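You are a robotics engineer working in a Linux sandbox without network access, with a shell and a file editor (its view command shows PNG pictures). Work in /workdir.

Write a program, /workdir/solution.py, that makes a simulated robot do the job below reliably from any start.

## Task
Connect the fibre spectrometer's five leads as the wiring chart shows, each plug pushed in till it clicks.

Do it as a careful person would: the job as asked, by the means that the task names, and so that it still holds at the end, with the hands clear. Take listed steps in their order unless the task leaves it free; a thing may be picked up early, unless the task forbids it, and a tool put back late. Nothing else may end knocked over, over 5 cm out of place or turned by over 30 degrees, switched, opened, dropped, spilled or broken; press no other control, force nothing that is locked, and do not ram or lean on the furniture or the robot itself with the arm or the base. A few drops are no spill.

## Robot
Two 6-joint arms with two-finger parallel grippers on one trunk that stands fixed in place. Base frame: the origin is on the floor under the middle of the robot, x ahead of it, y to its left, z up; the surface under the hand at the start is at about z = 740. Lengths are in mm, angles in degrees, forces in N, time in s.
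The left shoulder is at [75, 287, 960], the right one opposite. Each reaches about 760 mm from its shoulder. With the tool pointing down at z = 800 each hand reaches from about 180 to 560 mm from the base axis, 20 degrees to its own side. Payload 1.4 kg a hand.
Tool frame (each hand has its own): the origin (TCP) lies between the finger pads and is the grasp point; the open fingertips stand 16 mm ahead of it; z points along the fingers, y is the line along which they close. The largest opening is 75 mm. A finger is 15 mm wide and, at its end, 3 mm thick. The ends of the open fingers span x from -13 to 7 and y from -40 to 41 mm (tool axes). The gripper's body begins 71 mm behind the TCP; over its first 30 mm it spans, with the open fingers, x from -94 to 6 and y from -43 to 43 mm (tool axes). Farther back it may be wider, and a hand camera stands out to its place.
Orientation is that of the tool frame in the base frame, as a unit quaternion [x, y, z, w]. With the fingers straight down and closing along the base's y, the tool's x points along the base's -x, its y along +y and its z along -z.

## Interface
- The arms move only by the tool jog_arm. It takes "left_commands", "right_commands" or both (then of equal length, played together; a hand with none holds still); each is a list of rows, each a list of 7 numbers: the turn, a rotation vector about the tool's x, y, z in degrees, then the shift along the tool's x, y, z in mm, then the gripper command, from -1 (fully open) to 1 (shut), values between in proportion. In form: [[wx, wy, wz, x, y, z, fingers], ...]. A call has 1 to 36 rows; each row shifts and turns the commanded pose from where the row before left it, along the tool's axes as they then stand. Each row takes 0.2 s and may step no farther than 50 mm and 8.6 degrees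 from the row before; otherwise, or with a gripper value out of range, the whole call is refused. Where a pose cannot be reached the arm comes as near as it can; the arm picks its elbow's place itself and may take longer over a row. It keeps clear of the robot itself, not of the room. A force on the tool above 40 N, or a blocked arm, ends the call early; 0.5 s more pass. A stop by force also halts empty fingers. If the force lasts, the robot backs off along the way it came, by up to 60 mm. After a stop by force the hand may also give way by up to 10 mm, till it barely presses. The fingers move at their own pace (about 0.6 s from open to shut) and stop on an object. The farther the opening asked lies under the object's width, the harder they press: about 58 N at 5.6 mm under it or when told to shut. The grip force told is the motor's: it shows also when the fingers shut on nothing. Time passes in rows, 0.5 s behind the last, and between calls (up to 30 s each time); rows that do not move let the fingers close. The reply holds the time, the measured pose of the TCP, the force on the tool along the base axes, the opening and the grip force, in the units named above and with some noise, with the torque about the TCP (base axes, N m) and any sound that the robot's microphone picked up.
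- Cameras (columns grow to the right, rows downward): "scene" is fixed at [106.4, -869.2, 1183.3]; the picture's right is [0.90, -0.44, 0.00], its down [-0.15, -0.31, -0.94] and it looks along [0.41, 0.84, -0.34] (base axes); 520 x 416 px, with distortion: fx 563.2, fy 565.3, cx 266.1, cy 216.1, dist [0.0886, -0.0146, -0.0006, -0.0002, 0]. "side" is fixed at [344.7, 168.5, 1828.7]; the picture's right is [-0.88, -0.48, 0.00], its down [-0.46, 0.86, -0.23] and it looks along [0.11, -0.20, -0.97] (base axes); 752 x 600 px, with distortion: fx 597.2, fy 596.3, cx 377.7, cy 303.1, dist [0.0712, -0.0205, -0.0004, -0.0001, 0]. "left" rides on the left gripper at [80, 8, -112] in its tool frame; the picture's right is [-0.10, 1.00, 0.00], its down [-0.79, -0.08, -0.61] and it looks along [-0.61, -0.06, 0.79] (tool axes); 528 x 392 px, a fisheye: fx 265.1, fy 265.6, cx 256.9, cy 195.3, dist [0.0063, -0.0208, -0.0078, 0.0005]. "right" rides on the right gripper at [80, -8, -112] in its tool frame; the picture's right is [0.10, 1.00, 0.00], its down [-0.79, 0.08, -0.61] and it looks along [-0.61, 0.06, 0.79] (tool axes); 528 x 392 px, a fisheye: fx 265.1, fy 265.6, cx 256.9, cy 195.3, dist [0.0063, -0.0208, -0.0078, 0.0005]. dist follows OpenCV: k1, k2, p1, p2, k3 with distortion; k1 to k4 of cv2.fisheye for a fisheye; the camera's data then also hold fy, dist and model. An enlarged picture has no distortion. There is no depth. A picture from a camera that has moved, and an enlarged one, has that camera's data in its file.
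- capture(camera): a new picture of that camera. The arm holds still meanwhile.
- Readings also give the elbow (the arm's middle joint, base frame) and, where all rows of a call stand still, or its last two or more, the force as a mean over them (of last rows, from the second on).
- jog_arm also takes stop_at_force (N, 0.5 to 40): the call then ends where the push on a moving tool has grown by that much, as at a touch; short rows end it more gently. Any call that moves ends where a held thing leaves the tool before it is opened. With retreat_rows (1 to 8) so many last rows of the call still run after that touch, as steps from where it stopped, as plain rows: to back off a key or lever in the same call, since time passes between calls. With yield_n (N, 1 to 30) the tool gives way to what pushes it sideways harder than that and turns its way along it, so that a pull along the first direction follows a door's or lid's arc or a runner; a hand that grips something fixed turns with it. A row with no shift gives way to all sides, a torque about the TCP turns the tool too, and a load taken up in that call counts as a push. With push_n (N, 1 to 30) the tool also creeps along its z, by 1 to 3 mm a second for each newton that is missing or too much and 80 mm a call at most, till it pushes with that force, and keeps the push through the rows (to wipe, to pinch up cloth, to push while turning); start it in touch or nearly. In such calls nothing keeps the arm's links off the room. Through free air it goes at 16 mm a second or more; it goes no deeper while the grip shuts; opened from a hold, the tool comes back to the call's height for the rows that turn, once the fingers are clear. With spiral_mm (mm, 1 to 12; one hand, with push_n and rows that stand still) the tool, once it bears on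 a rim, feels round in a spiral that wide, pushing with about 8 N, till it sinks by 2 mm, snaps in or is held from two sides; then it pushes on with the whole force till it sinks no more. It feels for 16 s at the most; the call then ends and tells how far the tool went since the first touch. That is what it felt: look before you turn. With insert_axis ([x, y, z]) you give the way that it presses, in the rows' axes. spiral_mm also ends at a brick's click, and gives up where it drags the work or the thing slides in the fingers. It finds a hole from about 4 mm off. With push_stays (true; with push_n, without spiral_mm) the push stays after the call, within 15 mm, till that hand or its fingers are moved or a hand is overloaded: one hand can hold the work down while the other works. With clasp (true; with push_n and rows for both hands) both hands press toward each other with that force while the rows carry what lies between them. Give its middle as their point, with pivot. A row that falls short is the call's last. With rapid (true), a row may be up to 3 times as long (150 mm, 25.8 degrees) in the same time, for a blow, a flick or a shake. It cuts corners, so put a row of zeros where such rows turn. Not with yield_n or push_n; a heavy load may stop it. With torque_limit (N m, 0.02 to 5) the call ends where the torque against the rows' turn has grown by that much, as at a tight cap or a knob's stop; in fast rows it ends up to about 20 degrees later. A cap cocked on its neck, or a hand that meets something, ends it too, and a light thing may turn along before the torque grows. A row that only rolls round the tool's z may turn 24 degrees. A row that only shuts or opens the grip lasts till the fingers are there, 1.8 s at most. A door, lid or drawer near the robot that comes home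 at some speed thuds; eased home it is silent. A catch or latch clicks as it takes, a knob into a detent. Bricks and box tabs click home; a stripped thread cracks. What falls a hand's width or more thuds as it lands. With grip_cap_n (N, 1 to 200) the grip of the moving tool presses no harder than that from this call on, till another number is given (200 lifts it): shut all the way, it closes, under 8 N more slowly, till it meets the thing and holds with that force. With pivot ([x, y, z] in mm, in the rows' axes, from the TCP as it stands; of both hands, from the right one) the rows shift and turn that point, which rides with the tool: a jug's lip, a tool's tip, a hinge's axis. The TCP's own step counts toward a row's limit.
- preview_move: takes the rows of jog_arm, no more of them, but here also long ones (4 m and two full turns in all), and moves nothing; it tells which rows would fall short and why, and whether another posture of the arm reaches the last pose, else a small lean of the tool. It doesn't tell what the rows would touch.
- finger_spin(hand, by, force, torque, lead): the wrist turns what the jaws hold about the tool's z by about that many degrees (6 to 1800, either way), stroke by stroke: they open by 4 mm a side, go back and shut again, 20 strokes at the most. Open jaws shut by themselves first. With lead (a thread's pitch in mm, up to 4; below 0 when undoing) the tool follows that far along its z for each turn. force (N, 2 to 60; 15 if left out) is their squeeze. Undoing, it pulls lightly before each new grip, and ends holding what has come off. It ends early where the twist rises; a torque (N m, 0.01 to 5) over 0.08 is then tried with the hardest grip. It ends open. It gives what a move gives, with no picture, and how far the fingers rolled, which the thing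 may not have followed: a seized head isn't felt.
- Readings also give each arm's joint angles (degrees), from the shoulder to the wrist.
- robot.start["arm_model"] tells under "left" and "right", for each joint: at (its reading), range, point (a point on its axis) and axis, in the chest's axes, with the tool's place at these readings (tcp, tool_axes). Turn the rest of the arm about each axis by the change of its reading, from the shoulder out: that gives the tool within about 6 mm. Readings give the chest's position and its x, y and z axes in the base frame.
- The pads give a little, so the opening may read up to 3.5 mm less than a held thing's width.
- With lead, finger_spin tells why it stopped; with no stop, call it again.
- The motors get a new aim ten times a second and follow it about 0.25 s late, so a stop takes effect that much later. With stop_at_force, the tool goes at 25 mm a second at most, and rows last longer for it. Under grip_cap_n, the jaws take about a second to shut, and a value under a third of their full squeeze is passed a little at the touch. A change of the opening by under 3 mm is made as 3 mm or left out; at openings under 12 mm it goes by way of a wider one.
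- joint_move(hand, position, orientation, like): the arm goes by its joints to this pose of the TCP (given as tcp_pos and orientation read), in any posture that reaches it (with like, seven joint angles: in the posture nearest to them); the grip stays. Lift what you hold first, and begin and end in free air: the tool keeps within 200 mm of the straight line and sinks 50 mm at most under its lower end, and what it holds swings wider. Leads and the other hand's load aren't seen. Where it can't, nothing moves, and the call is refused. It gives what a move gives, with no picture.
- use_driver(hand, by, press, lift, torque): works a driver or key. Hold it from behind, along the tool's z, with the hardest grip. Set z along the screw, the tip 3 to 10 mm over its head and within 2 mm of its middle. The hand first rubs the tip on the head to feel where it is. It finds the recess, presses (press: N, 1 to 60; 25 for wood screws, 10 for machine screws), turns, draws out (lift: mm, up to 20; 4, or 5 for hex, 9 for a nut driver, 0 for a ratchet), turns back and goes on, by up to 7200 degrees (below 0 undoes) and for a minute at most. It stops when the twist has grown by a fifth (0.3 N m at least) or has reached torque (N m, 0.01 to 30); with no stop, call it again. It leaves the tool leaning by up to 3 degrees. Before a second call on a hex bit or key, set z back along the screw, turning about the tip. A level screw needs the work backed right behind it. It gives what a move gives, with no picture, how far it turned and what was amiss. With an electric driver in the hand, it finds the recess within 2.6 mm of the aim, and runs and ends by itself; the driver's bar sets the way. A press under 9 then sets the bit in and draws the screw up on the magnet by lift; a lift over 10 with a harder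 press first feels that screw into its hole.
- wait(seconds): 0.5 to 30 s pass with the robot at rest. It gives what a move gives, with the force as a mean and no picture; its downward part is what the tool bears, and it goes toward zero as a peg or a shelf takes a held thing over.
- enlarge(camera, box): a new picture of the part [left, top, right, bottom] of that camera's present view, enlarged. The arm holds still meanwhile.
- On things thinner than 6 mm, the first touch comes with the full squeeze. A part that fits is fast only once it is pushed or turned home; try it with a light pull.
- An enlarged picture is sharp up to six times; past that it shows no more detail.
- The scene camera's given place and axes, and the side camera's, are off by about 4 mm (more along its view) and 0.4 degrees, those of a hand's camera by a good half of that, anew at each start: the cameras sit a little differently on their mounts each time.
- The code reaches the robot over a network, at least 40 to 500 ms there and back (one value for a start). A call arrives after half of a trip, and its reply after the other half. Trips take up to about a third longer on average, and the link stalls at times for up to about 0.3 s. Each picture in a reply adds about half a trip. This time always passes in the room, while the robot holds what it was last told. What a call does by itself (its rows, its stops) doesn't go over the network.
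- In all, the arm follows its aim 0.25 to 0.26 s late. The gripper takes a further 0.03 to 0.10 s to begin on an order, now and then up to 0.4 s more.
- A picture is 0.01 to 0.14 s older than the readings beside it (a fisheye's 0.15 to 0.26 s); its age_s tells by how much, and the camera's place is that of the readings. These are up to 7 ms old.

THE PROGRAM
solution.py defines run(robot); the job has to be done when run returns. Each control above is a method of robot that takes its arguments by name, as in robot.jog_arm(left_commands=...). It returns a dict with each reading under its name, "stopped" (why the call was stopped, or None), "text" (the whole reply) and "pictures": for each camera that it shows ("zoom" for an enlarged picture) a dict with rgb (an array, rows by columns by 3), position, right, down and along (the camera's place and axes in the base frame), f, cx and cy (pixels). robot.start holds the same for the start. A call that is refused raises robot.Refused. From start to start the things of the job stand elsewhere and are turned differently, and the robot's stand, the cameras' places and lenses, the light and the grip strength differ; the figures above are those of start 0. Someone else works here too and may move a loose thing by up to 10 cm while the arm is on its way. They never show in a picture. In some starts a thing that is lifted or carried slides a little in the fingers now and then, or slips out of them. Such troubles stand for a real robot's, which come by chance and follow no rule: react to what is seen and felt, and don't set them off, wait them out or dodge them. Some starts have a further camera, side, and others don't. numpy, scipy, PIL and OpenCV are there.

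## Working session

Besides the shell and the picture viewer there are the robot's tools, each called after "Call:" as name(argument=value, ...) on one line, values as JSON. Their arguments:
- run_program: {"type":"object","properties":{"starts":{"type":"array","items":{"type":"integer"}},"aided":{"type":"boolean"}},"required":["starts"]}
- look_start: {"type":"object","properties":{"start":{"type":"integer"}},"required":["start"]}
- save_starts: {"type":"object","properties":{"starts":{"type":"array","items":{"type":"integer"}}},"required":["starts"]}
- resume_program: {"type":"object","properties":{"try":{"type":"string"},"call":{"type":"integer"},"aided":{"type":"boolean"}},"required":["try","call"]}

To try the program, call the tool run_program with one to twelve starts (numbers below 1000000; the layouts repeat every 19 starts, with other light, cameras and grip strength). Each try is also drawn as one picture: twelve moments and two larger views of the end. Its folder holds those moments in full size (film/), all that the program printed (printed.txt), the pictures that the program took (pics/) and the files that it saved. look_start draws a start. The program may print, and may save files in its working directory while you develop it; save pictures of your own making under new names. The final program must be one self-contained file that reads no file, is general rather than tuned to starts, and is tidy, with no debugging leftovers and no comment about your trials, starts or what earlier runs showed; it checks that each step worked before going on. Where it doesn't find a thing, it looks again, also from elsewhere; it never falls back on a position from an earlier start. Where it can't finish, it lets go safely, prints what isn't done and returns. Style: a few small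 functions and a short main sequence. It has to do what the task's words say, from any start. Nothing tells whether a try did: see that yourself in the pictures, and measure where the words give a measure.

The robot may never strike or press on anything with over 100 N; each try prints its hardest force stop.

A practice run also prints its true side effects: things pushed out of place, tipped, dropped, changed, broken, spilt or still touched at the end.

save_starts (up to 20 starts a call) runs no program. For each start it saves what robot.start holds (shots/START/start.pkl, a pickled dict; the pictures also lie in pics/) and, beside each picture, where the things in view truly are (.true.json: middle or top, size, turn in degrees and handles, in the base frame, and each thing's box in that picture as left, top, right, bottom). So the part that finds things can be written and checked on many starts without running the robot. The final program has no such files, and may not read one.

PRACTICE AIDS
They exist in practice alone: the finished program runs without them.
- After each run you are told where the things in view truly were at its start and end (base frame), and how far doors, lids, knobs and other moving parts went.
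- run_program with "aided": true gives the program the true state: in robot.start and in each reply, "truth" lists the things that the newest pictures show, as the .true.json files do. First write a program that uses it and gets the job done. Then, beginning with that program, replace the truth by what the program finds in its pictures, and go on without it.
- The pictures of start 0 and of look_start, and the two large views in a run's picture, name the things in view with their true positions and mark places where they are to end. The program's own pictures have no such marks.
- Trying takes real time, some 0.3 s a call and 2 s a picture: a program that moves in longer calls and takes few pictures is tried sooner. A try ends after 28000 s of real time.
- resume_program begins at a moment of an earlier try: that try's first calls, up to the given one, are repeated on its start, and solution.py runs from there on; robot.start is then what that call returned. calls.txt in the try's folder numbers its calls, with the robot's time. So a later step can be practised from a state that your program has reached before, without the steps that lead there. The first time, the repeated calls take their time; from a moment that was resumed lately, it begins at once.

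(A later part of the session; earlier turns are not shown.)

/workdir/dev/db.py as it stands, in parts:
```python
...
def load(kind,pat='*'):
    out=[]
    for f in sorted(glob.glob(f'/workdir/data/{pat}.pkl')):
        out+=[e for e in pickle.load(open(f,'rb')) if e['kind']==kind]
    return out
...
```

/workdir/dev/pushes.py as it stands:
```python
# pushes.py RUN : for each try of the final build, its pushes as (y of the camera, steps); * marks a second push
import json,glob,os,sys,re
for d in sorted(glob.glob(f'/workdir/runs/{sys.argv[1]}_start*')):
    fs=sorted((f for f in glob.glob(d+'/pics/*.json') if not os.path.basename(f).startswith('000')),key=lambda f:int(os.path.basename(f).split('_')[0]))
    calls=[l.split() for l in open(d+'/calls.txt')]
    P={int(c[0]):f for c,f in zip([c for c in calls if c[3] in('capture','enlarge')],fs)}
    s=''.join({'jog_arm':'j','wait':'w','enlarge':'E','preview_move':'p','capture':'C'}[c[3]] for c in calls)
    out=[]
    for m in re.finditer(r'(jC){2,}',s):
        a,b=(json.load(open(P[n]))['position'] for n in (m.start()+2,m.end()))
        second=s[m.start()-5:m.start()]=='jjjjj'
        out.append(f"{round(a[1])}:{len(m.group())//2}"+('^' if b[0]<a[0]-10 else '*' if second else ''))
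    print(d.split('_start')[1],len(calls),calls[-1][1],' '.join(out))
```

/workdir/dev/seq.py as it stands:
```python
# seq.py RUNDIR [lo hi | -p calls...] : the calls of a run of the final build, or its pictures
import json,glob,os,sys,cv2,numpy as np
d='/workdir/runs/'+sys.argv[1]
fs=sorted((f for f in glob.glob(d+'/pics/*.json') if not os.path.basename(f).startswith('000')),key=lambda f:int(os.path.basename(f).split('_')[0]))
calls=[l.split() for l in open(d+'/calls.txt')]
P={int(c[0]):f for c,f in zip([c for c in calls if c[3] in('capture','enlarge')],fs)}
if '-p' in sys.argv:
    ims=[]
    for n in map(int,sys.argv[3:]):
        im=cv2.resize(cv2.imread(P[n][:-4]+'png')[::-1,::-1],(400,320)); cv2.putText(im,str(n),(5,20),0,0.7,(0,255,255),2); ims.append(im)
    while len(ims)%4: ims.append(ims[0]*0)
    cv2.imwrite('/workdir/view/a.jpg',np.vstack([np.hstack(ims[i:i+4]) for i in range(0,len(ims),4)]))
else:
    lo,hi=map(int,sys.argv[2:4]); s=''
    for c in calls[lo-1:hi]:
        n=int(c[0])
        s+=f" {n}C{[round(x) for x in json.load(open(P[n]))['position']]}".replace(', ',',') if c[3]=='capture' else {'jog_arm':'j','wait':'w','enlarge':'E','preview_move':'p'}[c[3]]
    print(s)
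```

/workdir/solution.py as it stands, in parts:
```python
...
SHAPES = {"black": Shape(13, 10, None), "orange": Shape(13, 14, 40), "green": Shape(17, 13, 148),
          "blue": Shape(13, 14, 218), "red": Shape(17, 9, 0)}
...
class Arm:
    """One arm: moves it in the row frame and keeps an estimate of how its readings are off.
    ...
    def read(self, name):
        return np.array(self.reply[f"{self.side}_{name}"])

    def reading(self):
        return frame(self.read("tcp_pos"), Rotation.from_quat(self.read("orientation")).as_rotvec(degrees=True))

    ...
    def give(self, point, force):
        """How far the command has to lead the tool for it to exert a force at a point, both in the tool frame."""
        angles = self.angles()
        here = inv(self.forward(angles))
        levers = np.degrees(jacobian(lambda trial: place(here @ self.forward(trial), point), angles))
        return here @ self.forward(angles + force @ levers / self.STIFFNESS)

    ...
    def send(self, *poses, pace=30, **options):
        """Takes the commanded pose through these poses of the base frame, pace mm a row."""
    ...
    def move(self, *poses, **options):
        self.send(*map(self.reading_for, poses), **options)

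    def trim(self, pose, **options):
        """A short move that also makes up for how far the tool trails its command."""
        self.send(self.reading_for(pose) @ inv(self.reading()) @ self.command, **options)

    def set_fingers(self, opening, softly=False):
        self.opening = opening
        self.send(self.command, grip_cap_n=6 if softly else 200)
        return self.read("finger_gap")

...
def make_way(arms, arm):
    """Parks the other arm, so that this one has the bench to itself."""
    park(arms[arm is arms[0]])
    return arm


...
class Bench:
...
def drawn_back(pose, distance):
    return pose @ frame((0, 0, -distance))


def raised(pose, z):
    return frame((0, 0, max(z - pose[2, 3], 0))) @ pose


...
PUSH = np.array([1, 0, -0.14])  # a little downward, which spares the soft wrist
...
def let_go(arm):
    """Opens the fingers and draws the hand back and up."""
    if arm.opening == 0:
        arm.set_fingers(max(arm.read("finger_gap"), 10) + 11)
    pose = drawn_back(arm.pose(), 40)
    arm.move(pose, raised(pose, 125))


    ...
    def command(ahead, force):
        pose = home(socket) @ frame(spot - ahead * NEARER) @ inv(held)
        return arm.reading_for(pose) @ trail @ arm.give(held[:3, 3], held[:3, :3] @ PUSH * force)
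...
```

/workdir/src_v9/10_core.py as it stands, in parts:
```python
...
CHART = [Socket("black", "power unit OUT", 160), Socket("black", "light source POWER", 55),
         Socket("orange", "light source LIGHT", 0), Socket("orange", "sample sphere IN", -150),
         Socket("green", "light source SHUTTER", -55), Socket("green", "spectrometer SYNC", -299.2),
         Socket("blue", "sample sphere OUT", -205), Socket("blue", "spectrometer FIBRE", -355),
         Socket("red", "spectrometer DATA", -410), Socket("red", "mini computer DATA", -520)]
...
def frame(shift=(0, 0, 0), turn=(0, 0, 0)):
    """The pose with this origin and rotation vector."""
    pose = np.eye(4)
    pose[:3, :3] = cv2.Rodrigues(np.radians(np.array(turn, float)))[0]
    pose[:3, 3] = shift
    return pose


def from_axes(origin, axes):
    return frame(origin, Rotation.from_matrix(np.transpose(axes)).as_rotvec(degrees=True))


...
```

Call:
run_program(starts=[209,210,211,212,213,214,215,216,217,218,219,220])

```text
start 209: the program ran to its end; ended at 845 s after 780 calls; force stops 0; side effects: none; picture: runs/053_start209/film.png
truly, at the start (base frame, mm): power lead middle [400.0, 178.0, 743.0]; black plug middle [508.0, 245.0, 746.0], turned -81.0 degrees; black plug middle [524.0, 150.0, 746.0], turned -81.0 degrees; fibre lead middle [280.0, 120.0, 742.0]; orange plug middle [400.0, 169.0, 747.0], turned -89.0 degrees; orange plug middle [400.0, 73.0, 746.0], turned -89.0 degrees; shutter lead middle [383.0, -42.0, 743.0]; green plug middle [498.0, 15.0, 746.0], turned -85.0 degrees; green plug middle [506.0, -80.0, 746.0], turned -85.0 degrees; fibre lead middle [361.0, -239.0, 743.0]; blue plug middle [454.0, -148.0, 746.0], turned -67.0 degrees; blue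 plug middle [490.0, -236.0, 747.0], turned -69.0 degrees; data lead middle [384.0, -312.0, 743.0]; red plug middle [507.0, -286.0, 746.0], turned -97.0 degrees; red plug middle [492.0, -380.0, 746.0], turned -99.0 degrees
truly, at the end (base frame, mm): power lead middle [436.0, 207.0, 759.0]; black plug middle [541.0, 295.0, 780.0], turned -90.0 degrees; black plug middle [540.0, 189.0, 780.0], turned -88.0 degrees; fibre lead middle [427.0, 62.0, 758.0]; orange plug middle [543.0, 135.0, 780.0], turned -90.0 degrees; orange plug middle [543.0, -15.0, 780.0], turned -90.0 degrees; shutter lead middle [438.0, -44.0, 757.0]; green plug middle [542.0, 80.0, 780.0], turned -90.0 degrees; green plug middle [542.0, -165.0, 780.0], turned -90.0 degrees; fibre lead middle [431.0, -157.0, 755.0]; blue plug middle [543.0, -69.0, 780.0], turned -90.0 degrees; blue plug middle [543.0, -220.0, 780.0], turned -90.0 degrees; data lead middle [436.0, -307.0, 755.0]; red plug middle [540.0, -275.0, 780.0], turned -90.0 degrees; red plug middle [540.0, -385.0, 780.0], turned -90.0 degrees
10 of 10 plugs are in.

start 210: the program ran to its end; ended at 879 s after 791 calls; force stops 0; side effects: none; picture: runs/053_start210/film.png
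truly, at the start (base frame, mm): power lead middle [393.0, 442.0, 743.0]; black plug middle [504.0, 504.0, 746.0], turned -83.0 degrees; black plug middle [516.0, 409.0, 746.0], turned -83.0 degrees; fibre lead middle [376.0, 132.0, 743.0]; orange plug middle [501.0, 166.0, 746.0], turned -96.0 degrees; orange plug middle [490.0, 71.0, 746.0], turned -96.0 degrees; shutter lead middle [280.0, 21.0, 742.0]; green plug middle [409.0, 20.0, 746.0], turned -112.0 degrees; green plug middle [373.0, -69.0, 747.0], turned -112.0 degrees; fibre lead middle [372.0, -108.0, 743.0]; blue plug middle [477.0, -65.0, 746.0], turned -77.0 degrees; blue plug middle [498.0, -158.0, 746.0], turned -77.0 degrees; data lead middle [384.0, -268.0, 743.0]; red plug middle [510.0, -253.0, 746.0], turned -106.0 degrees; red plug middle [484.0, -346.0, 746.0], turned -106.0 degrees
truly, at the end (base frame, mm): power lead middle [425.0, 339.0, 759.0]; black plug middle [541.0, 395.0, 780.0], turned -90.0 degrees; black plug middle [540.0, 290.0, 780.0], turned -90.0 degrees; fibre lead middle [427.0, 162.0, 757.0]; orange plug middle [543.0, 235.0, 780.0], turned -90.0 degrees; orange plug middle [543.0, 85.0, 780.0], turned -90.0 degrees; shutter lead middle [437.0, 60.0, 758.0]; green plug middle [542.0, 180.0, 780.0], turned -89.0 degrees; green plug middle [542.0, -65.0, 780.0], turned -90.0 degrees; fibre lead middle [433.0, -21.0, 758.0]; blue plug middle [543.0, 31.0, 780.0], turned -90.0 degrees; blue plug middle [543.0, -120.0, 780.0], turned -90.0 degrees; data lead middle [426.0, -226.0, 758.0]; red plug middle [540.0, -175.0, 780.0], turned -90.0 degrees; red plug middle [540.0, -285.0, 780.0], turned -90.0 degrees
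10 of 10 plugs are in.

start 211: the program ran to its end; ended at 1132 s after 925 calls; force stops 1, the hardest at 52 N; side effects: none; picture: runs/053_start211/film.png
truly, at the start (base frame, mm): power lead middle [310.0, 377.0, 743.0]; black plug middle [421.0, 439.0, 746.0], turned -83.0 degrees; black plug middle [433.0, 344.0, 746.0], turned -83.0 degrees; fibre lead middle [403.0, 276.0, 743.0]; orange plug middle [523.0, 326.0, 746.0], turned -89.0 degrees; orange plug middle [524.0, 230.0, 746.0], turned -89.0 degrees; shutter lead middle [366.0, 87.0, 743.0]; green plug middle [485.0, 135.0, 746.0], turned -90.0 degrees; green plug middle [485.0, 39.0, 746.0], turned -90.0 degrees; fibre lead middle [355.0, -83.0, 743.0]; blue plug middle [457.0, -3.0, 746.0], turned -74.0 degrees; blue plug middle [484.0, -96.0, 746.0], turned -74.0 degrees; data lead middle [270.0, -105.0, 742.0]; red plug middle [397.0, -106.0, 746.0], turned -113.0 degrees; red plug middle [359.0, -194.0, 746.0], turned -113.0 degrees
truly, at the end (base frame, mm): power lead middle [425.0, 347.0, 758.0]; black plug middle [541.0, 395.0, 780.0], turned -90.0 degrees; black plug middle [541.0, 290.0, 780.0], turned -90.0 degrees; fibre lead middle [427.0, 157.0, 758.0]; orange plug middle [543.0, 235.0, 780.0], turned -90.0 degrees; orange plug middle [543.0, 85.0, 780.0], turned -90.0 degrees; shutter lead middle [437.0, 60.0, 758.0]; green plug middle [542.0, 180.0, 780.0], turned -90.0 degrees; green plug middle [542.0, -65.0, 780.0], turned -90.0 degrees; fibre lead middle [427.0, -49.0, 757.0]; blue plug middle [543.0, 31.0, 780.0], turned -90.0 degrees; blue plug middle [543.0, -120.0, 780.0], turned -90.0 degrees; data lead middle [426.0, -235.0, 758.0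]; red plug middle [540.0, -175.0, 780.0], turned -90.0 degrees; red plug middle [540.0, -285.0, 780.0], turned -90.0 degrees
Trying again: the right arm could not finish a move.
10 of 10 plugs are in.

start 212: the program ran to its end; ended at 834 s after 744 calls; force stops 0; side effects: none; picture: runs/053_start212/film.png
truly, at the start (base frame, mm): power lead middle [280.0, 371.0, 742.0]; black plug middle [375.0, 455.0, 746.0], turned -72.0 degrees; black plug middle [406.0, 364.0, 746.0], turned -73.0 degrees; fibre lead middle [257.0, 262.0, 741.0]; orange plug middle [387.0, 262.0, 746.0], turned -108.0 degrees; orange plug middle [350.0, 175.0, 746.0], turned -112.0 degrees; shutter lead middle [325.0, -3.0, 743.0]; green plug middle [412.0, 92.0, 746.0], turned -65.0 degrees; green plug middle [453.0, 5.0, 746.0], turned -65.0 degrees; fibre lead middle [324.0, -84.0, 743.0]; blue plug middle [453.0, -72.0, 747.0], turned -105.0 degrees; blue plug middle [425.0, -164.0, 746.0], turned -106.0 degrees; data lead middle [412.0, -231.0, 743.0]; red plug middle [537.0, -214.0, 746.0], turned -105.0 degrees; red plug middle [513.0, -307.0, 746.0], turned -105.0 degrees
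truly, at the end (base frame, mm): power lead middle [426.0, 341.0, 758.0]; black plug middle [541.0, 395.0, 780.0], turned -90.0 degrees; black plug middle [541.0, 290.0, 780.0], turned -90.0 degrees; fibre lead middle [427.0, 157.0, 758.0]; orange plug middle [543.0, 235.0, 780.0], turned -90.0 degrees; orange plug middle [543.0, 85.0, 780.0], turned -90.0 degrees; shutter lead middle [437.0, 55.0, 758.0]; green plug middle [542.0, 180.0, 780.0], turned -90.0 degrees; green plug middle [542.0, -65.0, 780.0], turned -90.0 degrees; fibre lead middle [427.0, -49.0, 756.0]; blue plug middle [543.0, 31.0, 780.0], turned -90.0 degrees; blue plug middle [543.0, -120.0, 780.0], turned -90.0 degrees; data lead middle [426.0, -226.0, 758.0]; red plug middle [540.0, -175.0, 780.0], turned -90.0 degrees; red plug middle [540.0, -285.0, 780.0], turned -90.0 degrees
10 of 10 plugs are in.

start 213: the program ran to its end; ended at 909 s after 679 calls; force stops 0; side effects: none; picture: runs/053_start213/film.png
truly, at the start (base frame, mm): power lead middle [368.0, 423.0, 743.0]; black plug middle [493.0, 401.0, 746.0], turned -122.0 degrees; black plug middle [442.0, 320.0, 746.0], turned -122.0 degrees; fibre lead middle [317.0, 106.0, 743.0]; orange plug middle [446.0, 130.0, 746.0], turned -101.0 degrees; orange plug middle [422.0, 35.0, 746.0], turned -100.0 degrees; shutter lead middle [372.0, 56.0, 743.0]; green plug middle [495.0, 91.0, 746.0], turned -95.0 degrees; green plug middle [486.0, -4.0, 746.0], turned -95.0 degrees; fibre lead middle [416.0, -80.0, 743.0]; blue plug middle [544.0, -66.0, 746.0], turned -106.0 degrees; blue plug middle [519.0, -159.0, 746.0], turned -106.0 degrees; data lead middle [404.0, -287.0, 743.0]; red plug middle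 [526.0, -252.0, 746.0], turned -97.0 degrees; red plug middle [515.0, -348.0, 746.0], turned -97.0 degrees
truly, at the end (base frame, mm): power lead middle [425.0, 289.0, 758.0]; black plug middle [541.0, 345.0, 780.0], turned -90.0 degrees; black plug middle [541.0, 240.0, 780.0], turned -90.0 degrees; fibre lead middle [427.0, 111.0, 758.0]; orange plug middle [543.0, 185.0, 780.0], turned -90.0 degrees; orange plug middle [543.0, 35.0, 780.0], turned -90.0 degrees; shutter lead middle [438.0, 5.0, 757.0]; green plug middle [542.0, 130.0, 780.0], turned -90.0 degrees; green plug middle [542.0, -115.0, 780.0], turned -91.0 degrees; fibre lead middle [428.0, -97.0, 756.0]; blue plug middle [543.0, -19.0, 780.0], turned -90.0 degrees; blue plug middle [543.0, -170.0, 780.0], turned -90.0 degrees; data lead middle [426.0, -284.0, 758.0]; red plug middle [540.0, -225.0, 780.0], turned -90.0 degrees; red plug middle [540.0, -335.0, 780.0], turned -90.0 degrees
10 of 10 plugs are in.

start 214: the program ran to its end; ended at 939 s after 802 calls; force stops 0; side effects: none; picture: runs/053_start214/film.png
truly, at the start (base frame, mm): power lead middle [286.0, 291.0, 742.0]; black plug middle [351.0, 400.0, 746.0], turned -53.0 degrees; black plug middle [409.0, 323.0, 746.0], turned -53.0 degrees; fibre lead middle [377.0, 286.0, 743.0]; orange plug middle [490.0, 333.0, 746.0], turned -84.0 degrees; orange plug middle [499.0, 237.0, 746.0], turned -84.0 degrees; shutter lead middle [377.0, 49.0, 743.0]; green plug middle [484.0, 122.0, 746.0], turned -78.0 degrees; green plug middle [504.0, 28.0, 746.0], turned -78.0 degrees; fibre lead middle [403.0, -123.0, 743.0]; blue plug middle [524.0, -78.0, 746.0], turned -91.0 degrees; blue plug middle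 [522.0, -174.0, 746.0], turned -91.0 degrees; data lead middle [353.0, -276.0, 743.0]; red plug middle [447.0, -191.0, 746.0], turned -70.0 degrees; red plug middle [480.0, -281.0, 746.0], turned -70.0 degrees
truly, at the end (base frame, mm): power lead middle [426.0, 335.0, 758.0]; black plug middle [541.0, 395.0, 781.0], turned -90.0 degrees; black plug middle [540.0, 290.0, 780.0], turned -90.0 degrees; fibre lead middle [429.0, 169.0, 757.0]; orange plug middle [543.0, 235.0, 780.0], turned -90.0 degrees; orange plug middle [543.0, 85.0, 780.0], turned -90.0 degrees; shutter lead middle [438.0, 60.0, 757.0]; green plug middle [542.0, 180.0, 780.0], turned -90.0 degrees; green plug middle [542.0, -65.0, 780.0], turned -90.0 degrees; fibre lead middle [427.0, -43.0, 758.0]; blue plug middle [543.0, 31.0, 780.0], turned -90.0 degrees; blue plug middle [543.0, -120.0, 780.0], turned -90.0 degrees; data lead middle [426.0, -226.0, 758.0]; red plug middle [540.0, -175.0, 780.0], turned -90.0 degrees; red plug middle [540.0, -285.0, 780.0], turned -90.0 degrees
10 of 10 plugs are in.

start 215: the program ran to its end; ended at 1049 s after 770 calls; force stops 0; side effects: none; picture: runs/053_start215/film.png
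truly, at the start (base frame, mm): power lead middle [229.0, 479.0, 742.0]; black plug middle [356.0, 492.0, 746.0], turned -106.0 degrees; black plug middle [329.0, 400.0, 746.0], turned -106.0 degrees; fibre lead middle [257.0, 263.0, 743.0]; orange plug middle [379.0, 305.0, 746.0], turned -93.0 degrees; orange plug middle [374.0, 209.0, 746.0], turned -93.0 degrees; shutter lead middle [306.0, 62.0, 743.0]; green plug middle [405.0, 146.0, 746.0], turned -72.0 degrees; green plug middle [435.0, 54.0, 746.0], turned -72.0 degrees; fibre lead middle [329.0, -106.0, 743.0]; blue plug middle [425.0, -19.0, 746.0], turned -69.0 degrees; blue plug middle [459.0, -108.0, 746.0], turned -69.0 degrees; data lead middle [373.0, -348.0, 743.0]; red plug middle [452.0, -249.0, 746.0], turned -61.0 degrees; red plug middle [499.0, -333.0, 746.0], turned -61.0 degrees
truly, at the end (base frame, mm): power lead middle [375.0, 388.0, 758.0]; black plug middle [491.0, 445.0, 780.0], turned -90.0 degrees; black plug middle [490.0, 340.0, 780.0], turned -90.0 degrees; fibre lead middle [377.0, 206.0, 758.0]; orange plug middle [493.0, 285.0, 780.0], turned -90.0 degrees; orange plug middle [493.0, 135.0, 780.0], turned -90.0 degrees; shutter lead middle [388.0, 109.0, 755.0]; green plug middle [492.0, 230.0, 780.0], turned -89.0 degrees; green plug middle [492.0, -15.0, 780.0], turned -90.0 degrees; fibre lead middle [377.0, 5.0, 758.0]; blue plug middle [493.0, 81.0, 780.0], turned -90.0 degrees; blue plug middle [493.0, -70.0, 780.0], turned -90.0 degrees; data lead middle [376.0, -178.0, 758.0]; red plug middle [490.0, -125.0, 780.0], turned -90.0 degrees; red plug middle [490.0, -235.0, 780.0], turned -90.0 degrees
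10 of 10 plugs are in.

start 216: the program ran to its end; ended at 828 s after 691 calls; force stops 0; side effects: none; picture: runs/053_start216/film.png
truly, at the start (base frame, mm): power lead middle [382.0, 413.0, 743.0]; black plug middle [505.0, 381.0, 746.0], turned -127.0 degrees; black plug middle [447.0, 304.0, 746.0], turned -127.0 degrees; fibre lead middle [285.0, 102.0, 742.0]; orange plug middle [400.0, 162.0, 746.0], turned -84.0 degrees; orange plug middle [409.0, 66.0, 746.0], turned -84.0 degrees; shutter lead middle [321.0, -26.0, 743.0]; green plug middle [449.0, -12.0, 746.0], turned -105.0 degrees; green plug middle [424.0, -104.0, 746.0], turned -105.0 degrees; fibre lead middle [413.0, -309.0, 742.0]; blue plug middle [511.0, -242.0, 746.0], turned -67.0 degrees; blue plug middle [548.0, -330.0, 746.0], turned -67.0 degrees; data lead middle [362.0, -411.0, 743.0]; red plug middle [483.0, -372.0, 746.0], turned -95.0 degrees; red plug middle [475.0, -468.0, 746.0], turned -95.0 degrees
truly, at the end (base frame, mm): power lead middle [425.0, 239.0, 758.0]; black plug middle [541.0, 295.0, 780.0], turned -90.0 degrees; black plug middle [541.0, 190.0, 780.0], turned -90.0 degrees; fibre lead middle [427.0, 64.0, 757.0]; orange plug middle [543.0, 135.0, 780.0], turned -90.0 degrees; orange plug middle [543.0, -15.0, 780.0], turned -90.0 degrees; shutter lead middle [438.0, -47.0, 758.0]; green plug middle [542.0, 80.0, 780.0], turned -90.0 degrees; green plug middle [542.0, -165.0, 780.0], turned -90.0 degrees; fibre lead middle [429.0, -127.0, 758.0]; blue plug middle [543.0, -69.0, 780.0], turned -90.0 degrees; blue plug middle [543.0, -220.0, 780.0], turned -90.0 degrees; data lead middle [426.0, -326.0, 758.0]; red plug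 middle [540.0, -275.0, 780.0], turned -90.0 degrees; red plug middle [540.0, -385.0, 780.0], turned -90.0 degrees
10 of 10 plugs are in.

start 217: the program ran to its end; ended at 1105 s after 739 calls; force stops 0; side effects: none; picture: runs/053_start217/film.png
truly, at the start (base frame, mm): power lead middle [332.0, 455.0, 743.0]; black plug middle [455.0, 423.0, 746.0], turned -127.0 degrees; black plug middle [397.0, 346.0, 746.0], turned -127.0 degrees; fibre lead middle [266.0, 220.0, 743.0]; orange plug middle [372.0, 295.0, 746.0], turned -77.0 degrees; orange plug middle [394.0, 202.0, 746.0], turned -77.0 degrees; shutter lead middle [324.0, 48.0, 743.0]; green plug middle [439.0, 105.0, 746.0], turned -86.0 degrees; green plug middle [446.0, 9.0, 746.0], turned -86.0 degrees; fibre lead middle [318.0, -106.0, 743.0]; blue plug middle [435.0, -53.0, 746.0], turned -87.0 degrees; blue plug middle [440.0, -149.0, 746.0], turned -87.0 degrees; data lead middle [280.0, -310.0, 743.0]; red plug middle [381.0, -234.0, 746.0], turned -76.0 degrees; red plug middle [405.0, -327.0, 746.0], turned -76.0 degrees
truly, at the end (base frame, mm): power lead middle [375.0, 339.0, 759.0]; black plug middle [491.0, 395.0, 780.0], turned -90.0 degrees; black plug middle [490.0, 290.0, 781.0], turned -90.0 degrees; fibre lead middle [377.0, 157.0, 758.0]; orange plug middle [493.0, 235.0, 780.0], turned -90.0 degrees; orange plug middle [493.0, 85.0, 780.0], turned -90.0 degrees; shutter lead middle [388.0, 60.0, 757.0]; green plug middle [492.0, 180.0, 780.0], turned -90.0 degrees; green plug middle [492.0, -65.0, 780.0], turned -90.0 degrees; fibre lead middle [377.0, -42.0, 758.0]; blue plug middle [493.0, 31.0, 780.0], turned -90.0 degrees; blue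 plug middle [493.0, -120.0, 780.0], turned -90.0 degrees; data lead middle [376.0, -226.0, 758.0]; red plug middle [490.0, -175.0, 780.0], turned -90.0 degrees; red plug middle [490.0, -285.0, 780.0], turned -90.0 degrees
10 of 10 plugs are in.

start 218: the program ran to its end; ended at 913 s after 817 calls; force stops 0; side effects: none; picture: runs/053_start218/film.png
truly, at the start (base frame, mm): power lead middle [344.0, 453.0, 743.0]; black plug middle [472.0, 450.0, 746.0], turned -113.0 degrees; black plug middle [433.0, 362.0, 746.0], turned -113.0 degrees; fibre lead middle [357.0, 199.0, 743.0]; orange plug middle [461.0, 275.0, 746.0], turned -75.0 degrees; orange plug middle [485.0, 182.0, 746.0], turned -75.0 degrees; shutter lead middle [370.0, 63.0, 743.0]; green plug middle [495.0, 92.0, 746.0], turned -99.0 degrees; green plug middle [480.0, -2.0, 746.0], turned -99.0 degrees; fibre lead middle [351.0, -114.0, 743.0]; blue plug middle [462.0, -47.0, 746.0], turned -81.0 degrees; blue plug middle [477.0, -142.0, 746.0], turned -81.0 degrees; data lead middle [267.0, -142.0, 741.0]; red plug middle [381.0, -85.0, 747.0], turned -86.0 degrees; red plug middle [388.0, -181.0, 746.0], turned -86.0 degrees
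truly, at the end (base frame, mm): power lead middle [425.0, 339.0, 759.0]; black plug middle [541.0, 395.0, 780.0], turned -90.0 degrees; black plug middle [541.0, 290.0, 780.0], turned -90.0 degrees; fibre lead middle [427.0, 157.0, 758.0]; orange plug middle [543.0, 235.0, 780.0], turned -90.0 degrees; orange plug middle [543.0, 85.0, 780.0], turned -90.0 degrees; shutter lead middle [438.0, 56.0, 756.0]; green plug middle [542.0, 180.0, 780.0], turned -90.0 degrees; green plug middle [542.0, -65.0, 780.0], turned -90.0 degrees; fibre lead middle [427.0, -43.0, 758.0]; blue plug middle [543.0, 31.0, 780.0], turned -90.0 degrees; blue plug middle [543.0, -120.0, 780.0], turned -90.0 degrees; data lead middle [426.0, -235.0, 758.0]; red plug middle [540.0, -175.0, 780.0], turned -90.0 degrees; red plug middle [540.0, -285.0, 780.0], turned -90.0 degrees
10 of 10 plugs are in.

start 219: the program ran to its end; ended at 1049 s after 755 calls; force stops 0; side effects: none; picture: runs/053_start219/film.png
truly, at the start (base frame, mm): power lead middle [395.0, 266.0, 743.0]; black plug middle [458.0, 376.0, 746.0], turned -52.0 degrees; black plug middle [517.0, 301.0, 746.0], turned -52.0 degrees; fibre lead middle [341.0, 192.0, 743.0]; orange plug middle [443.0, 271.0, 746.0], turned -74.0 degrees; orange plug middle [469.0, 179.0, 746.0], turned -74.0 degrees; shutter lead middle [420.0, 80.0, 743.0]; green plug middle [549.0, 84.0, 746.0], turned -110.0 degrees; green plug middle [517.0, -6.0, 746.0], turned -110.0 degrees; fibre lead middle [393.0, -53.0, 743.0]; blue plug middle [519.0, -83.0, 746.0], turned -125.0 degrees; blue plug middle [464.0, -162.0, 746.0], turned -125.0 degrees; data lead middle [312.0, -291.0, 743.0]; red plug middle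 [424.0, -232.0, 746.0], turned -84.0 degrees; red plug middle [433.0, -327.0, 746.0], turned -84.0 degrees
truly, at the end (base frame, mm): power lead middle [426.0, 287.0, 759.0]; black plug middle [541.0, 345.0, 780.0], turned -90.0 degrees; black plug middle [541.0, 240.0, 780.0], turned -90.0 degrees; fibre lead middle [427.0, 107.0, 758.0]; orange plug middle [543.0, 185.0, 780.0], turned -90.0 degrees; orange plug middle [543.0, 35.0, 780.0], turned -90.0 degrees; shutter lead middle [438.0, 7.0, 756.0]; green plug middle [542.0, 130.0, 780.0], turned -90.0 degrees; green plug middle [542.0, -115.0, 780.0], turned -90.0 degrees; fibre lead middle [427.0, -97.0, 758.0]; blue plug middle [543.0, -19.0, 780.0], turned -90.0 degrees; blue plug middle [543.0, -170.0, 780.0], turned -90.0 degrees; data lead middle [426.0, -285.0, 758.0]; red plug middle [540.0, -225.0, 780.0], turned -90.0 degrees; red plug middle [540.0, -335.0, 780.0], turned -90.0 degrees
10 of 10 plugs are in.

start 220: the program ran to its end; ended at 841 s after 785 calls; force stops 0; side effects: none; picture: runs/053_start220/film.png
truly, at the start (base frame, mm): power lead middle [322.0, 303.0, 743.0]; black plug middle [384.0, 414.0, 746.0], turned -51.0 degrees; black plug middle [444.0, 339.0, 746.0], turned -51.0 degrees; fibre lead middle [283.0, 133.0, 743.0]; orange plug middle [409.0, 104.0, 746.0], turned -125.0 degrees; orange plug middle [354.0, 25.0, 746.0], turned -125.0 degrees; shutter lead middle [239.0, -71.0, 743.0]; green plug middle [361.0, -28.0, 746.0], turned -92.0 degrees; green plug middle [357.0, -124.0, 746.0], turned -92.0 degrees; fibre lead middle [292.0, -118.0, 743.0]; blue plug middle [416.0, -82.0, 746.0], turned -96.0 degrees; blue plug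 middle [407.0, -177.0, 746.0], turned -96.0 degrees; data lead middle [339.0, -426.0, 743.0]; red plug middle [421.0, -329.0, 746.0], turned -62.0 degrees; red plug middle [465.0, -414.0, 746.0], turned -62.0 degrees
truly, at the end (base frame, mm): power lead middle [376.0, 288.0, 758.0]; black plug middle [491.0, 345.0, 780.0], turned -90.0 degrees; black plug middle [491.0, 240.0, 780.0], turned -90.0 degrees; fibre lead middle [377.0, 107.0, 757.0]; orange plug middle [493.0, 185.0, 780.0], turned -90.0 degrees; orange plug middle [493.0, 35.0, 780.0], turned -90.0 degrees; shutter lead middle [387.0, 10.0, 759.0]; green plug middle [492.0, 130.0, 780.0], turned -90.0 degrees; green plug middle [492.0, -115.0, 780.0], turned -91.0 degrees; fibre lead middle [378.0, -101.0, 756.0]; blue plug middle [493.0, -19.0, 780.0], turned -90.0 degrees; blue plug middle [493.0, -170.0, 780.0], turned -90.0 degrees; data lead middle [376.0, -277.0, 758.0]; red plug middle [490.0, -225.0, 780.0], turned -90.0 degrees; red plug middle [490.0, -335.0, 780.0], turned -90.0 degrees
10 of 10 plugs are in.
```

```bash
cd /workdir && cp solution.py dev/final_v10.py && rm -rf src_v10 && cp -r src src_v10 && cd dev && python3 pushes.py 053 && python3 seq.py 053_start211 90 925 | sed -E 's/(j [0-9]+C\[[-0-9,]+\]){3,}(j [0-9]+C\[[-0-9,]+\])/ ..\2/g' && grep -n "^CHART" -A14 ../src/*.py | cut -c1-170 && grep -n "^SHAPES" -A8 ../src/*.py | cut -c1-170 && grep -n "def drawn_back" -A8 ../src/*.py | cut -c1-150
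```

```text
209 780 844.7 -390:7 -174:7 88:7 301:7 197:6 -80:6 -227:7 -283:8 -7:7 141:6
210 791 878.7 292:7 400:9 235:8 85:6 181:7 -69:7 27:5 -126:9 -180:7 -292:9
211 925 1131.6 -296:8 184:8 400:7 -189:8 -133:8 15:6 -81:14 -79:10* 87:9 239:8 295:8
212 744 833.9 300:6 403:8 -134:8 -188:7 -295:7 -78:6 41:6 190:7 95:5 244:9
213 679 909.0 -187:6 243:7 350:6 189:7 -352:7 -242:8 -132:6 -34:6 35:7 132:6
214 802 938.4 298:9 297:7* 184:8 86:7 241:7 406:7 -73:6 22:6 -127:8 -182:8 -292:8
215 770 1048.7 81:6 -65:7 -122:7 -234:8 349:8 236:8 -20:7 138:7 293:8 459:8
216 691 828.2 -168:5 -72:7 200:7 142:7 308:7 -9:6 87:7 -222:7 -277:9 -385:7
217 739 1104.2 195:9 -69:6 100:7 250:7 305:8 411:7 28:6 29:6 -126:7 -183:6 -295:7
218 817 913.3 -299:8 -190:8 -135:7 -78:7 41:6 191:8 96:6 244:7 302:7 407:7
219 755 1049.0 -346:2 -343:7 -238:7 -186:8 -131:6 -38:7 129:8 31:8 184:6 240:5 346:8
220 785 840.8 242:9 351:7 -227:8 -343:9 33:7 186:7 130:8 -109:8 -167:8 -10:6
w 91C[279,-17,842]jw 94C[286,-274,842]pjEpjw 101C[298,-396,1058]pjw 105C[297,-277,1055]Epjw 110C[299,-156,1058]EEEEEEpjw 120C[277,-33,1052]EEEEpjw 128C[299,-111,1059]EEEEjww 136C[352,-150,854]Ejjjjjjjjjjpjw 151C[300,-142,1059]EEEEEEEjpjw 163C[285,331,1049]EEEjw 169C[345,330,803]Ejjjjjjjjjjpjw 184C[285,284,1049]EEEjpjw 192C[248,24,1044]EEEEjw 199C[349,26,855]Ejjjjjjjjjjpjw 214C[224,48,1035]EEEppppppjw 226C[297,-208,1061]EEEEEEpppjw 238C[203,-142,801]EjjjjjjjEjw 250C[372,-294,809]jjwEjj ..j 272C[408,-295,809]jjjjw 278C[409,-294,931]Epppjw 285C[300,-124,1057]EEEjw 291C[318,-159,851]Ejjjjjjjjjjpjw 306C[290,-82,1054]EEEEEpppjw 317C[301,-112,1055]EEEppjw 325C[279,-187,850]Ejjjjjjjjjjpjw 340C[300,-116,1056]EEEpjw 347C[287,-78,1054]EEEEjw 354C[318,-120,849]Ejjjjjjjjjjpjw 369C[301,-105,1056]EEEjpjw 377C[282,139,1047]EEjw 382C[309,138,801]EjjjjjjjEjw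 394C[363,182,811]jjwEjj ..j 416C[405,184,814]jjjjw 422C[398,184,927]Epppjw 429C[282,443,1048]Eppjw 435C[246,428,804]EjjjjjjjEjw 447C[360,403,813]jjwEjj ..j 467C[402,400,813]jjjjw 473C[397,400,927]Eppppjpjw 483C[303,-100,1055]EEEEppppjw 494C[309,-234,797]EjjjjjjjEjw 506C[368,-188,802]jjwEjj ..j 528C[406,-189,806]jjjjw 534C[409,-189,929]Epjw 539C[301,-106,1055]Ejw 543C[325,-121,800]EjjjjjjjEjw 555C[364,-134,812]jjwEjj ..j 577C[411,-134,813]jjjjw 583C[410,-134,930]Epjw 588C[278,-23,1048]EEjw 593C[297,-68,800]EjjjjjjjEjw 605C[367,12,815]jjwEjj ..j 623C[413,15,817]jjjjw 629C[369,12,916]Epjw 634C[222,45,1034]Ejw 638C[276,83,805]EjjjjjjjEjw 650C[370,-80,808]jjwEjj ..j 684C[415,-82,813]jjjjw 690C[411,-80,932]Epjw 695C[301,-82,1054]jw 698C[366,-82,787]jjjjj ..j 723C[409,-80,776]jjjjw 729C[410,-80,932]Ejpjw 735C[283,232,1046]EEEjw 741C[347,231,802]EjjjjjjjEjw 753C[359,88,811]jjwEjj ..j 777C[406,89,814]jjjjw 783C[398,89,927]Epjw 788C[284,287,1049]EEjw 793C[329,217,806]EjjjjjjjEjw 805C[359,238,812]jjwEjj ..j 827C[404,240,816]jjjjw 833C[398,240,927]Epjw 838C[283,350,1046]Ejw 842C[261,325,798]EjjjjjjjEjw 854C[362,293,812]jjwEjj ..j 876C[404,296,813]jjjjw 882C[397,296,927]Ejw 886C[398,402,928]Ejw 890C[399,293,926]Ejw 894C[400,241,925]Ejw 898C[398,183,926]Ejw 902C[398,89,928]Ejw 906C[398,34,929]Ejjw 911C[403,-79,924]Ejw 915C[409,-136,926]Ejw 919C[408,-189,926]Ejw 923C[407,-297,933]Ej
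../src/10_core.py:23:CHART = [Socket("black", "power unit OUT", 160), Socket("black", "light source POWER", 55),
../src/10_core.py-24-         Socket("orange", "light source LIGHT", 0), Socket("orange", "sample sphere IN", -150),
../src/10_core.py-25-         Socket("green", "light source SHUTTER", -55), Socket("green", "spectrometer SYNC", -299.2),
../src/10_core.py-26-         Socket("blue", "sample sphere OUT", -205), Socket("blue", "spectrometer FIBRE", -355),
../src/10_core.py-27-         Socket("red", "spectrometer DATA", -410), Socket("red", "mini computer DATA", -520)]
../src/10_core.py-28-HOLES = {"black": (6.8, 6.8, 3.4), "orange": (4.8, 4.8, 2.4), "green": (13.5, 9.5, 0), "blue": (4.8, 4.8, 2.4),
../src/10_core.py-29-         "red": (13.5, 6, 0)}
../src/10_core.py-30-SOCKET_Z = 40
../src/10_core.py-31-BENCH_Z = 740
../src/10_core.py-32-
../src/10_core.py-33-
../src/10_core.py-34-class Failed(Exception):
../src/10_core.py-35-    """A step did not work."""
../src/10_core.py-36-
../src/10_core.py-37-
../src/30_plug.py:7:SHAPES = {"black": Shape(13, 10, None), "orange": Shape(13, 14, 40), "green": Shape(17, 13, 148),
../src/30_plug.py-8-          "blue": Shape(13, 14, 218), "red": Shape(17, 9, 0)}
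../src/30_plug.py-9-PLUG_LENGTH, PLUG_HEIGHT, PLUG_CORNER = 28, 13, 2.6
../src/30_plug.py-10-PLUG_MIDDLE = np.array([-PLUG_LENGTH / 2, 0, 0])
../src/30_plug.py-11-TAIL_START, TAIL_STEP = 36, 3
../src/30_plug.py-12-
../src/30_plug.py-13-
../src/30_plug.py-14-def likeness(view, colour):
../src/30_plug.py-15-    """For each pixel, how much it looks like a lead of this colour."""
../src/60_plan.py:22:def drawn_back(pose, distance):
../src/60_plan.py-23-    return pose @ frame((0, 0, -distance))
../src/60_plan.py-24-
../src/60_plan.py-25-
../src/60_plan.py-26-def raised(pose, z):
../src/60_plan.py-27-    return frame((0, 0, max(z - pose[2, 3], 0))) @ pose
../src/60_plan.py-28-
../src/60_plan.py-29-
../src/60_plan.py-30-def graspable(pose):
```

```bash
cd /workdir/dev && cat > pulltest.py <<'EOF'
# pulltest.py RUNDIR : writes an experimental solution.py that, resumed at the end of that try, pulls on every plug
import json,glob,os,sys,re
d='/workdir/runs/'+sys.argv[1]
fs=sorted((f for f in glob.glob(d+'/pics/*.json') if not os.path.basename(f).startswith('000')),key=lambda f:int(os.path.basename(f).split('_')[0]))
calls=[l.split() for l in open(d+'/calls.txt')]
P={int(c[0]):f for c,f in zip([c for c in calls if c[3] in('capture','enlarge')],fs)}
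s=''.join({'jog_arm':'j','wait':'w','enlarge':'E','preview_move':'p','capture':'C'}[c[3]] for c in calls)
spots=[]
for m in re.finditer(r'(?<=wEjj)(jC){4,}',s):
    f=P[m.start()+2]; j=json.load(open(f)); side='left' if 'left' in f else 'right'
    spots=[x for x in spots if abs(x[1][1]-j['position'][1])>20]+[(side,j['position'],[j[k] for k in('right','down','along')])]
spots.sort(key=lambda x:-x[1][1]); assert len(spots)==10,len(spots)
only=[int(x) for x in sys.argv[2:]] or list(range(10))
open('/workdir/solution.py','w').write(open('/workdir/dev/final_v10.py').read()+f'''

SPOTS={spots!r}
def run(robot):
    class R: pass
    r=R(); r.Refused=robot.Refused
    for n in ('jog_arm','wait','capture','enlarge','preview_move'): setattr(r,n,getattr(robot,n))
    r.start=dict(robot.start); r.start.update(robot.wait(seconds=1))
    r.start['pictures']={{s:robot.capture(camera=s)['pictures'][s] for s in('left','right')}}
    arms=[Arm(r,s,[]) for s in('left','right')]
    for k in {only!r}:
        (side,pos,axes),socket=SPOTS[k],sorted(CHART,key=lambda s:-s.y)[k]
        arm=make_way(arms,arms[side=='right'])
        pose=frame((SHAPES[socket.colour].nose-1,0,0))@from_axes(pos,axes)@inv(arm.mount)
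        arm.opening=32
        try:
            arm.move(raised(drawn_back(pose,40),880),drawn_back(pose,40))
            for b in (20,7,0): arm.trim(drawn_back(pose,b))
            gap=arm.set_fingers(0); x=arm.reading()[0,3]; arm.sounds=''; out=[]
            for _ in range(16):
                arm.send(arm.command@arm.give(np.array([5,0,10.]),-2*pose[:3,:3].T@PUSH),pace=10)
                out.append((round(float(arm.read('mean force')[0])),round(float(arm.reading()[0,3]-x),1)))
                if arm.sounds or out[-1][1]<-20: break
            print(socket.colour,socket.name,float(gap),'SOUND:',arm.sounds or None,'step',len(out),out[-3:])
            arm.send(arm.reading())
        except Failed as e: print(socket.name,e)
        let_go(arm)
''')
print(len(calls))
EOF
python3 pulltest.py 053_start209 1 0 2 3 4 5 6 7 8 9; grep -n "def from_axes" -A6 ../src/10_core.py; grep -n "from_axes" ../src/*.py
```

```text
780
48:def from_axes(origin, axes):
49-    return frame(origin, Rotation.from_matrix(np.transpose(axes)).as_rotvec(degrees=True))
50-
51-
52-def nudge(six):
53-    return frame(six[:3], six[3:])
54-
../src/10_core.py:48:def from_axes(origin, axes):
../src/10_core.py:121:        self.pose = from_axes(picture["position"], [picture[axis] for axis in ("right", "down", "along")])
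../src/40_arm.py:37:        self.tool = from_axes(model["tcp"], model["tool_axes"])
```

Call:
resume_program(try="053_start209", call=780)

```text
start 209: the program ran to its end; ended at 1103 s after 195 calls; force stops 2, the hardest at 104 N; side effects: none; picture: runs/054_start209/film.png
truly, at the start (base frame, mm): power lead middle [400.0, 178.0, 743.0]; black plug middle [508.0, 245.0, 746.0], turned -81.0 degrees; black plug middle [524.0, 150.0, 746.0], turned -81.0 degrees; fibre lead middle [280.0, 120.0, 742.0]; orange plug middle [400.0, 169.0, 747.0], turned -89.0 degrees; orange plug middle [400.0, 73.0, 746.0], turned -89.0 degrees; shutter lead middle [383.0, -42.0, 743.0]; green plug middle [498.0, 15.0, 746.0], turned -85.0 degrees; green plug middle [506.0, -80.0, 746.0], turned -85.0 degrees; fibre lead middle [361.0, -239.0, 743.0]; blue plug middle [454.0, -148.0, 746.0], turned -67.0 degrees; blue plug middle [490.0, -236.0, 747.0], turned -69.0 degrees; data lead middle [384.0, -312.0, 743.0]; red plug middle [507.0, -286.0, 746.0], turned -97.0 degrees; red plug middle [492.0, -380.0, 746.0], turned -99.0 degrees
truly, at the end (base frame, mm): power lead middle [385.0, 197.0, 743.0]; black plug middle [484.0, 293.0, 747.0], turned -78.0 degrees; black plug middle [495.0, 195.0, 747.0], turned -62.0 degrees; fibre lead middle [388.0, 71.0, 745.0]; orange plug middle [526.0, 133.0, 746.0], turned -89.0 degrees; orange plug middle [485.0, -11.0, 746.0], turned -96.0 degrees; shutter lead middle [379.0, -60.0, 743.0]; green plug middle [486.0, 87.0, 747.0], turned -59.0 degrees; green plug middle [483.0, -170.0, 746.0], turned -95.0 degrees; fibre lead middle [389.0, -172.0, 745.0]; blue plug middle [490.0, -78.0,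 746.0], turned -77.0 degrees; blue plug middle [518.0, -212.0, 749.0], turned -85.0 degrees; data lead middle [386.0, -291.0, 746.0]; red plug middle [490.0, -276.0, 752.0], turned -96.0 degrees; red plug middle [487.0, -377.0, 746.0], turned -101.0 degrees; sample bag middle [837.0, -425.0, 750.0], turned -96.0 degrees
black light source POWER 12.1 SOUND: pop step 9 [(8, -7.0), (7, -9.2), (1, -56.7)]
black power unit OUT 12.1 SOUND: pop step 10 [(10, -7.3), (8, -11.1), (2, -55.9)]
orange light source LIGHT 12.1 SOUND: pop step 10 [(9, -8.2), (5, -12.3), (5, -15.4)]
green light source SHUTTER 16.1 SOUND: pop step 12 [(12, -9.3), (8, -15.5), (3, -61.8)]
orange sample sphere IN 12.1 SOUND: pop step 9 [(14, -7.6), (14, -9.8), (2, -54.4)]
sample sphere OUT the right arm could not finish a move
green spectrometer SYNC 16.1 SOUND: pop step 15 [(7, -16.8), (7, -18.3), (5, -64.7)]
blue spectrometer FIBRE 12.1 SOUND: pop step 15 [(15, -11.4), (16, -12.8), (7, -19.7)]
spectrometer DATA the right arm could not finish a move
red mini computer DATA 16.1 SOUND: pop step 11 [(10, -9.6), (10, -12.3), (3, -55.2)]
```

```bash
cd /workdir && cp solution.py dev/pull_exp.py && awk '{printf "%s:%s%s ", $1,$2,substr($4,1,1)}' runs/054_start209/calls.txt | tr ' ' '\n' | tail -110 | tr '\n' ' '; cat > solution.py <<'EOF'
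def run(robot):
    print([line for line in robot.start["text"].splitlines() if not line.startswith(("left_", "chest"))], robot.start.get("heard"))
EOF
cp solution.py dev/peek.py
```

```text
866:957.1j 867:958.3j 868:959.5j 869:960.6j 870:961.8j 871:963.0j 872:964.2j 873:965.5j 874:967.1j 875:971.9j 876:976.6j 877:977.8j 878:979.0j 879:980.2j 880:981.5j 881:982.7j 882:983.9j 883:985.1j 884:986.2j 885:987.4j 886:988.6j 887:989.8j 888:990.9j 889:992.1j 890:993.3j 891:994.6j 892:995.8j 893:997.4j 894:1000.0j 895:1001.1j 896:1002.3j 897:1003.5j 898:1004.9j 899:1006.0j 900:1007.2j 901:1008.4j 902:1009.5j 903:1010.7j 904:1011.9j 905:1013.0j 906:1014.2j 907:1015.4j 908:1016.5j 909:1017.7j 910:1018.9j 911:1020.1j 912:1021.2j 913:1022.4j 914:1023.8j 915:1025.1j 916:1026.7j 917:1029.1j 918:1030.3j 919:1031.5j 920:1032.6j 921:1034.0j 922:1035.2j 923:1036.3j 924:1037.5j 925:1038.7j 926:1039.8j 927:1041.0j 928:1042.2j 929:1043.4j 930:1044.5j 931:1045.7j 932:1046.9j 933:1048.0j 934:1049.2j 935:1050.4j 936:1051.5j 937:1053.3j 938:1054.7j 939:1056.3j 940:1058.6j 941:1059.8j 942:1061.0j 943:1062.2j 944:1063.5j 945:1064.7j 946:1065.9j 947:1067.0j 948:1068.2j 949:1069.4j 950:1070.6j 951:1071.7j 952:1072.9j 953:1074.1j 954:1075.4j 955:1076.8j 956:1078.3j 957:1080.9j 958:1082.1j 959:1083.3j 960:1084.5j 961:1085.8j 962:1087.0j 963:1088.2j 964:1089.3j 965:1090.5j 966:1091.7j 967:1092.9j 968:1094.0j 969:1095.2j 970:1096.4j 971:1097.6j 972:1098.8j 973:1099.9j 974:1101.3j 975:1102.9j 
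```

Call:
resume_program(try="054_start209", call=891)

```text
start 209: the program ran to its end; ended at 995 s after 0 calls; force stops 1, the hardest at 91 N; side effects: fs blue lead a is still touched; picture: runs/055_start209/film.png
truly, at the start (base frame, mm): power lead middle [400.0, 178.0, 743.0]; black plug middle [508.0, 245.0, 746.0], turned -81.0 degrees; black plug middle [524.0, 150.0, 746.0], turned -81.0 degrees; fibre lead middle [280.0, 120.0, 742.0]; orange plug middle [400.0, 169.0, 747.0], turned -89.0 degrees; orange plug middle [400.0, 73.0, 746.0], turned -89.0 degrees; shutter lead middle [383.0, -42.0, 743.0]; green plug middle [498.0, 15.0, 746.0], turned -85.0 degrees; green plug middle [506.0, -80.0, 746.0], turned -85.0 degrees; fibre lead middle [361.0, -239.0, 743.0]; blue plug middle [454.0, -148.0, 746.0], turned -67.0 degrees; blue plug middle [490.0, -236.0, 747.0], turned -69.0 degrees; data lead middle [384.0, -312.0, 743.0]; red plug middle [507.0, -286.0, 746.0], turned -97.0 degrees; red plug middle [492.0, -380.0, 746.0], turned -99.0 degrees
truly, at the end (base frame, mm): power lead middle [385.0, 197.0, 743.0]; black plug middle [484.0, 293.0, 747.0], turned -78.0 degrees; black plug middle [495.0, 195.0, 747.0], turned -62.0 degrees; fibre lead middle [388.0, 71.0, 745.0]; orange plug middle [526.0, 133.0, 746.0], turned -89.0 degrees; orange plug middle [485.0, -11.0, 746.0], turned -96.0 degrees; shutter lead middle [410.0, -59.0, 750.0]; green plug middle [484.0, 88.0, 747.0], turned -66.0 degrees; green plug middle [542.0, -165.0, 780.0], turned -90.0 degrees; fibre lead middle [405.0, -170.0, 750.0]; blue plug middle [491.0, -77.0, 750.0], turned -85.0 degrees; blue plug middle [543.0, -220.0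, 780.0], turned -90.0 degrees; data lead middle [437.0, -307.0, 755.0]; red plug middle [540.0, -275.0, 780.0], turned -90.0 degrees; red plug middle [540.0, -385.0, 780.0], turned -90.0 degrees; wiring chart middle [838.0, 18.0, 916.0], turned -89.0 degrees
['clock: 994.6', 'right_tcp_pos: [488.3, -79.4, 756.9]', 'right_orientation: [-0.038, 0.961, -0.022, 0.274]', 'right_ft_force: [-0.9, -1.0, 0.1]', 'right_mean force: [1.76, -1.52, 11.32]', 'right_wrist_torque: [-0.02, -0.07, -0.01]', 'right_finger_gap: 12.1', 'right_gripper_force: 58.0', 'right_joint angles: [31.1, 45.9, 0.0, 96.4, 10.3, 106.9, 22.4]', 'right_elbow: [238.9, -192.1, 1143.9]', "right joints allow a turn about the tool's z of: [90.0, -140.0]", 'heard: pop', 'stops so far: 1, the hardest at 91 N', 'stopped in row 3 (right hand): the force on the tool passed its limit at 91 N (the readings are from after the stop); the commanded pose is now the measured one'] pop
```

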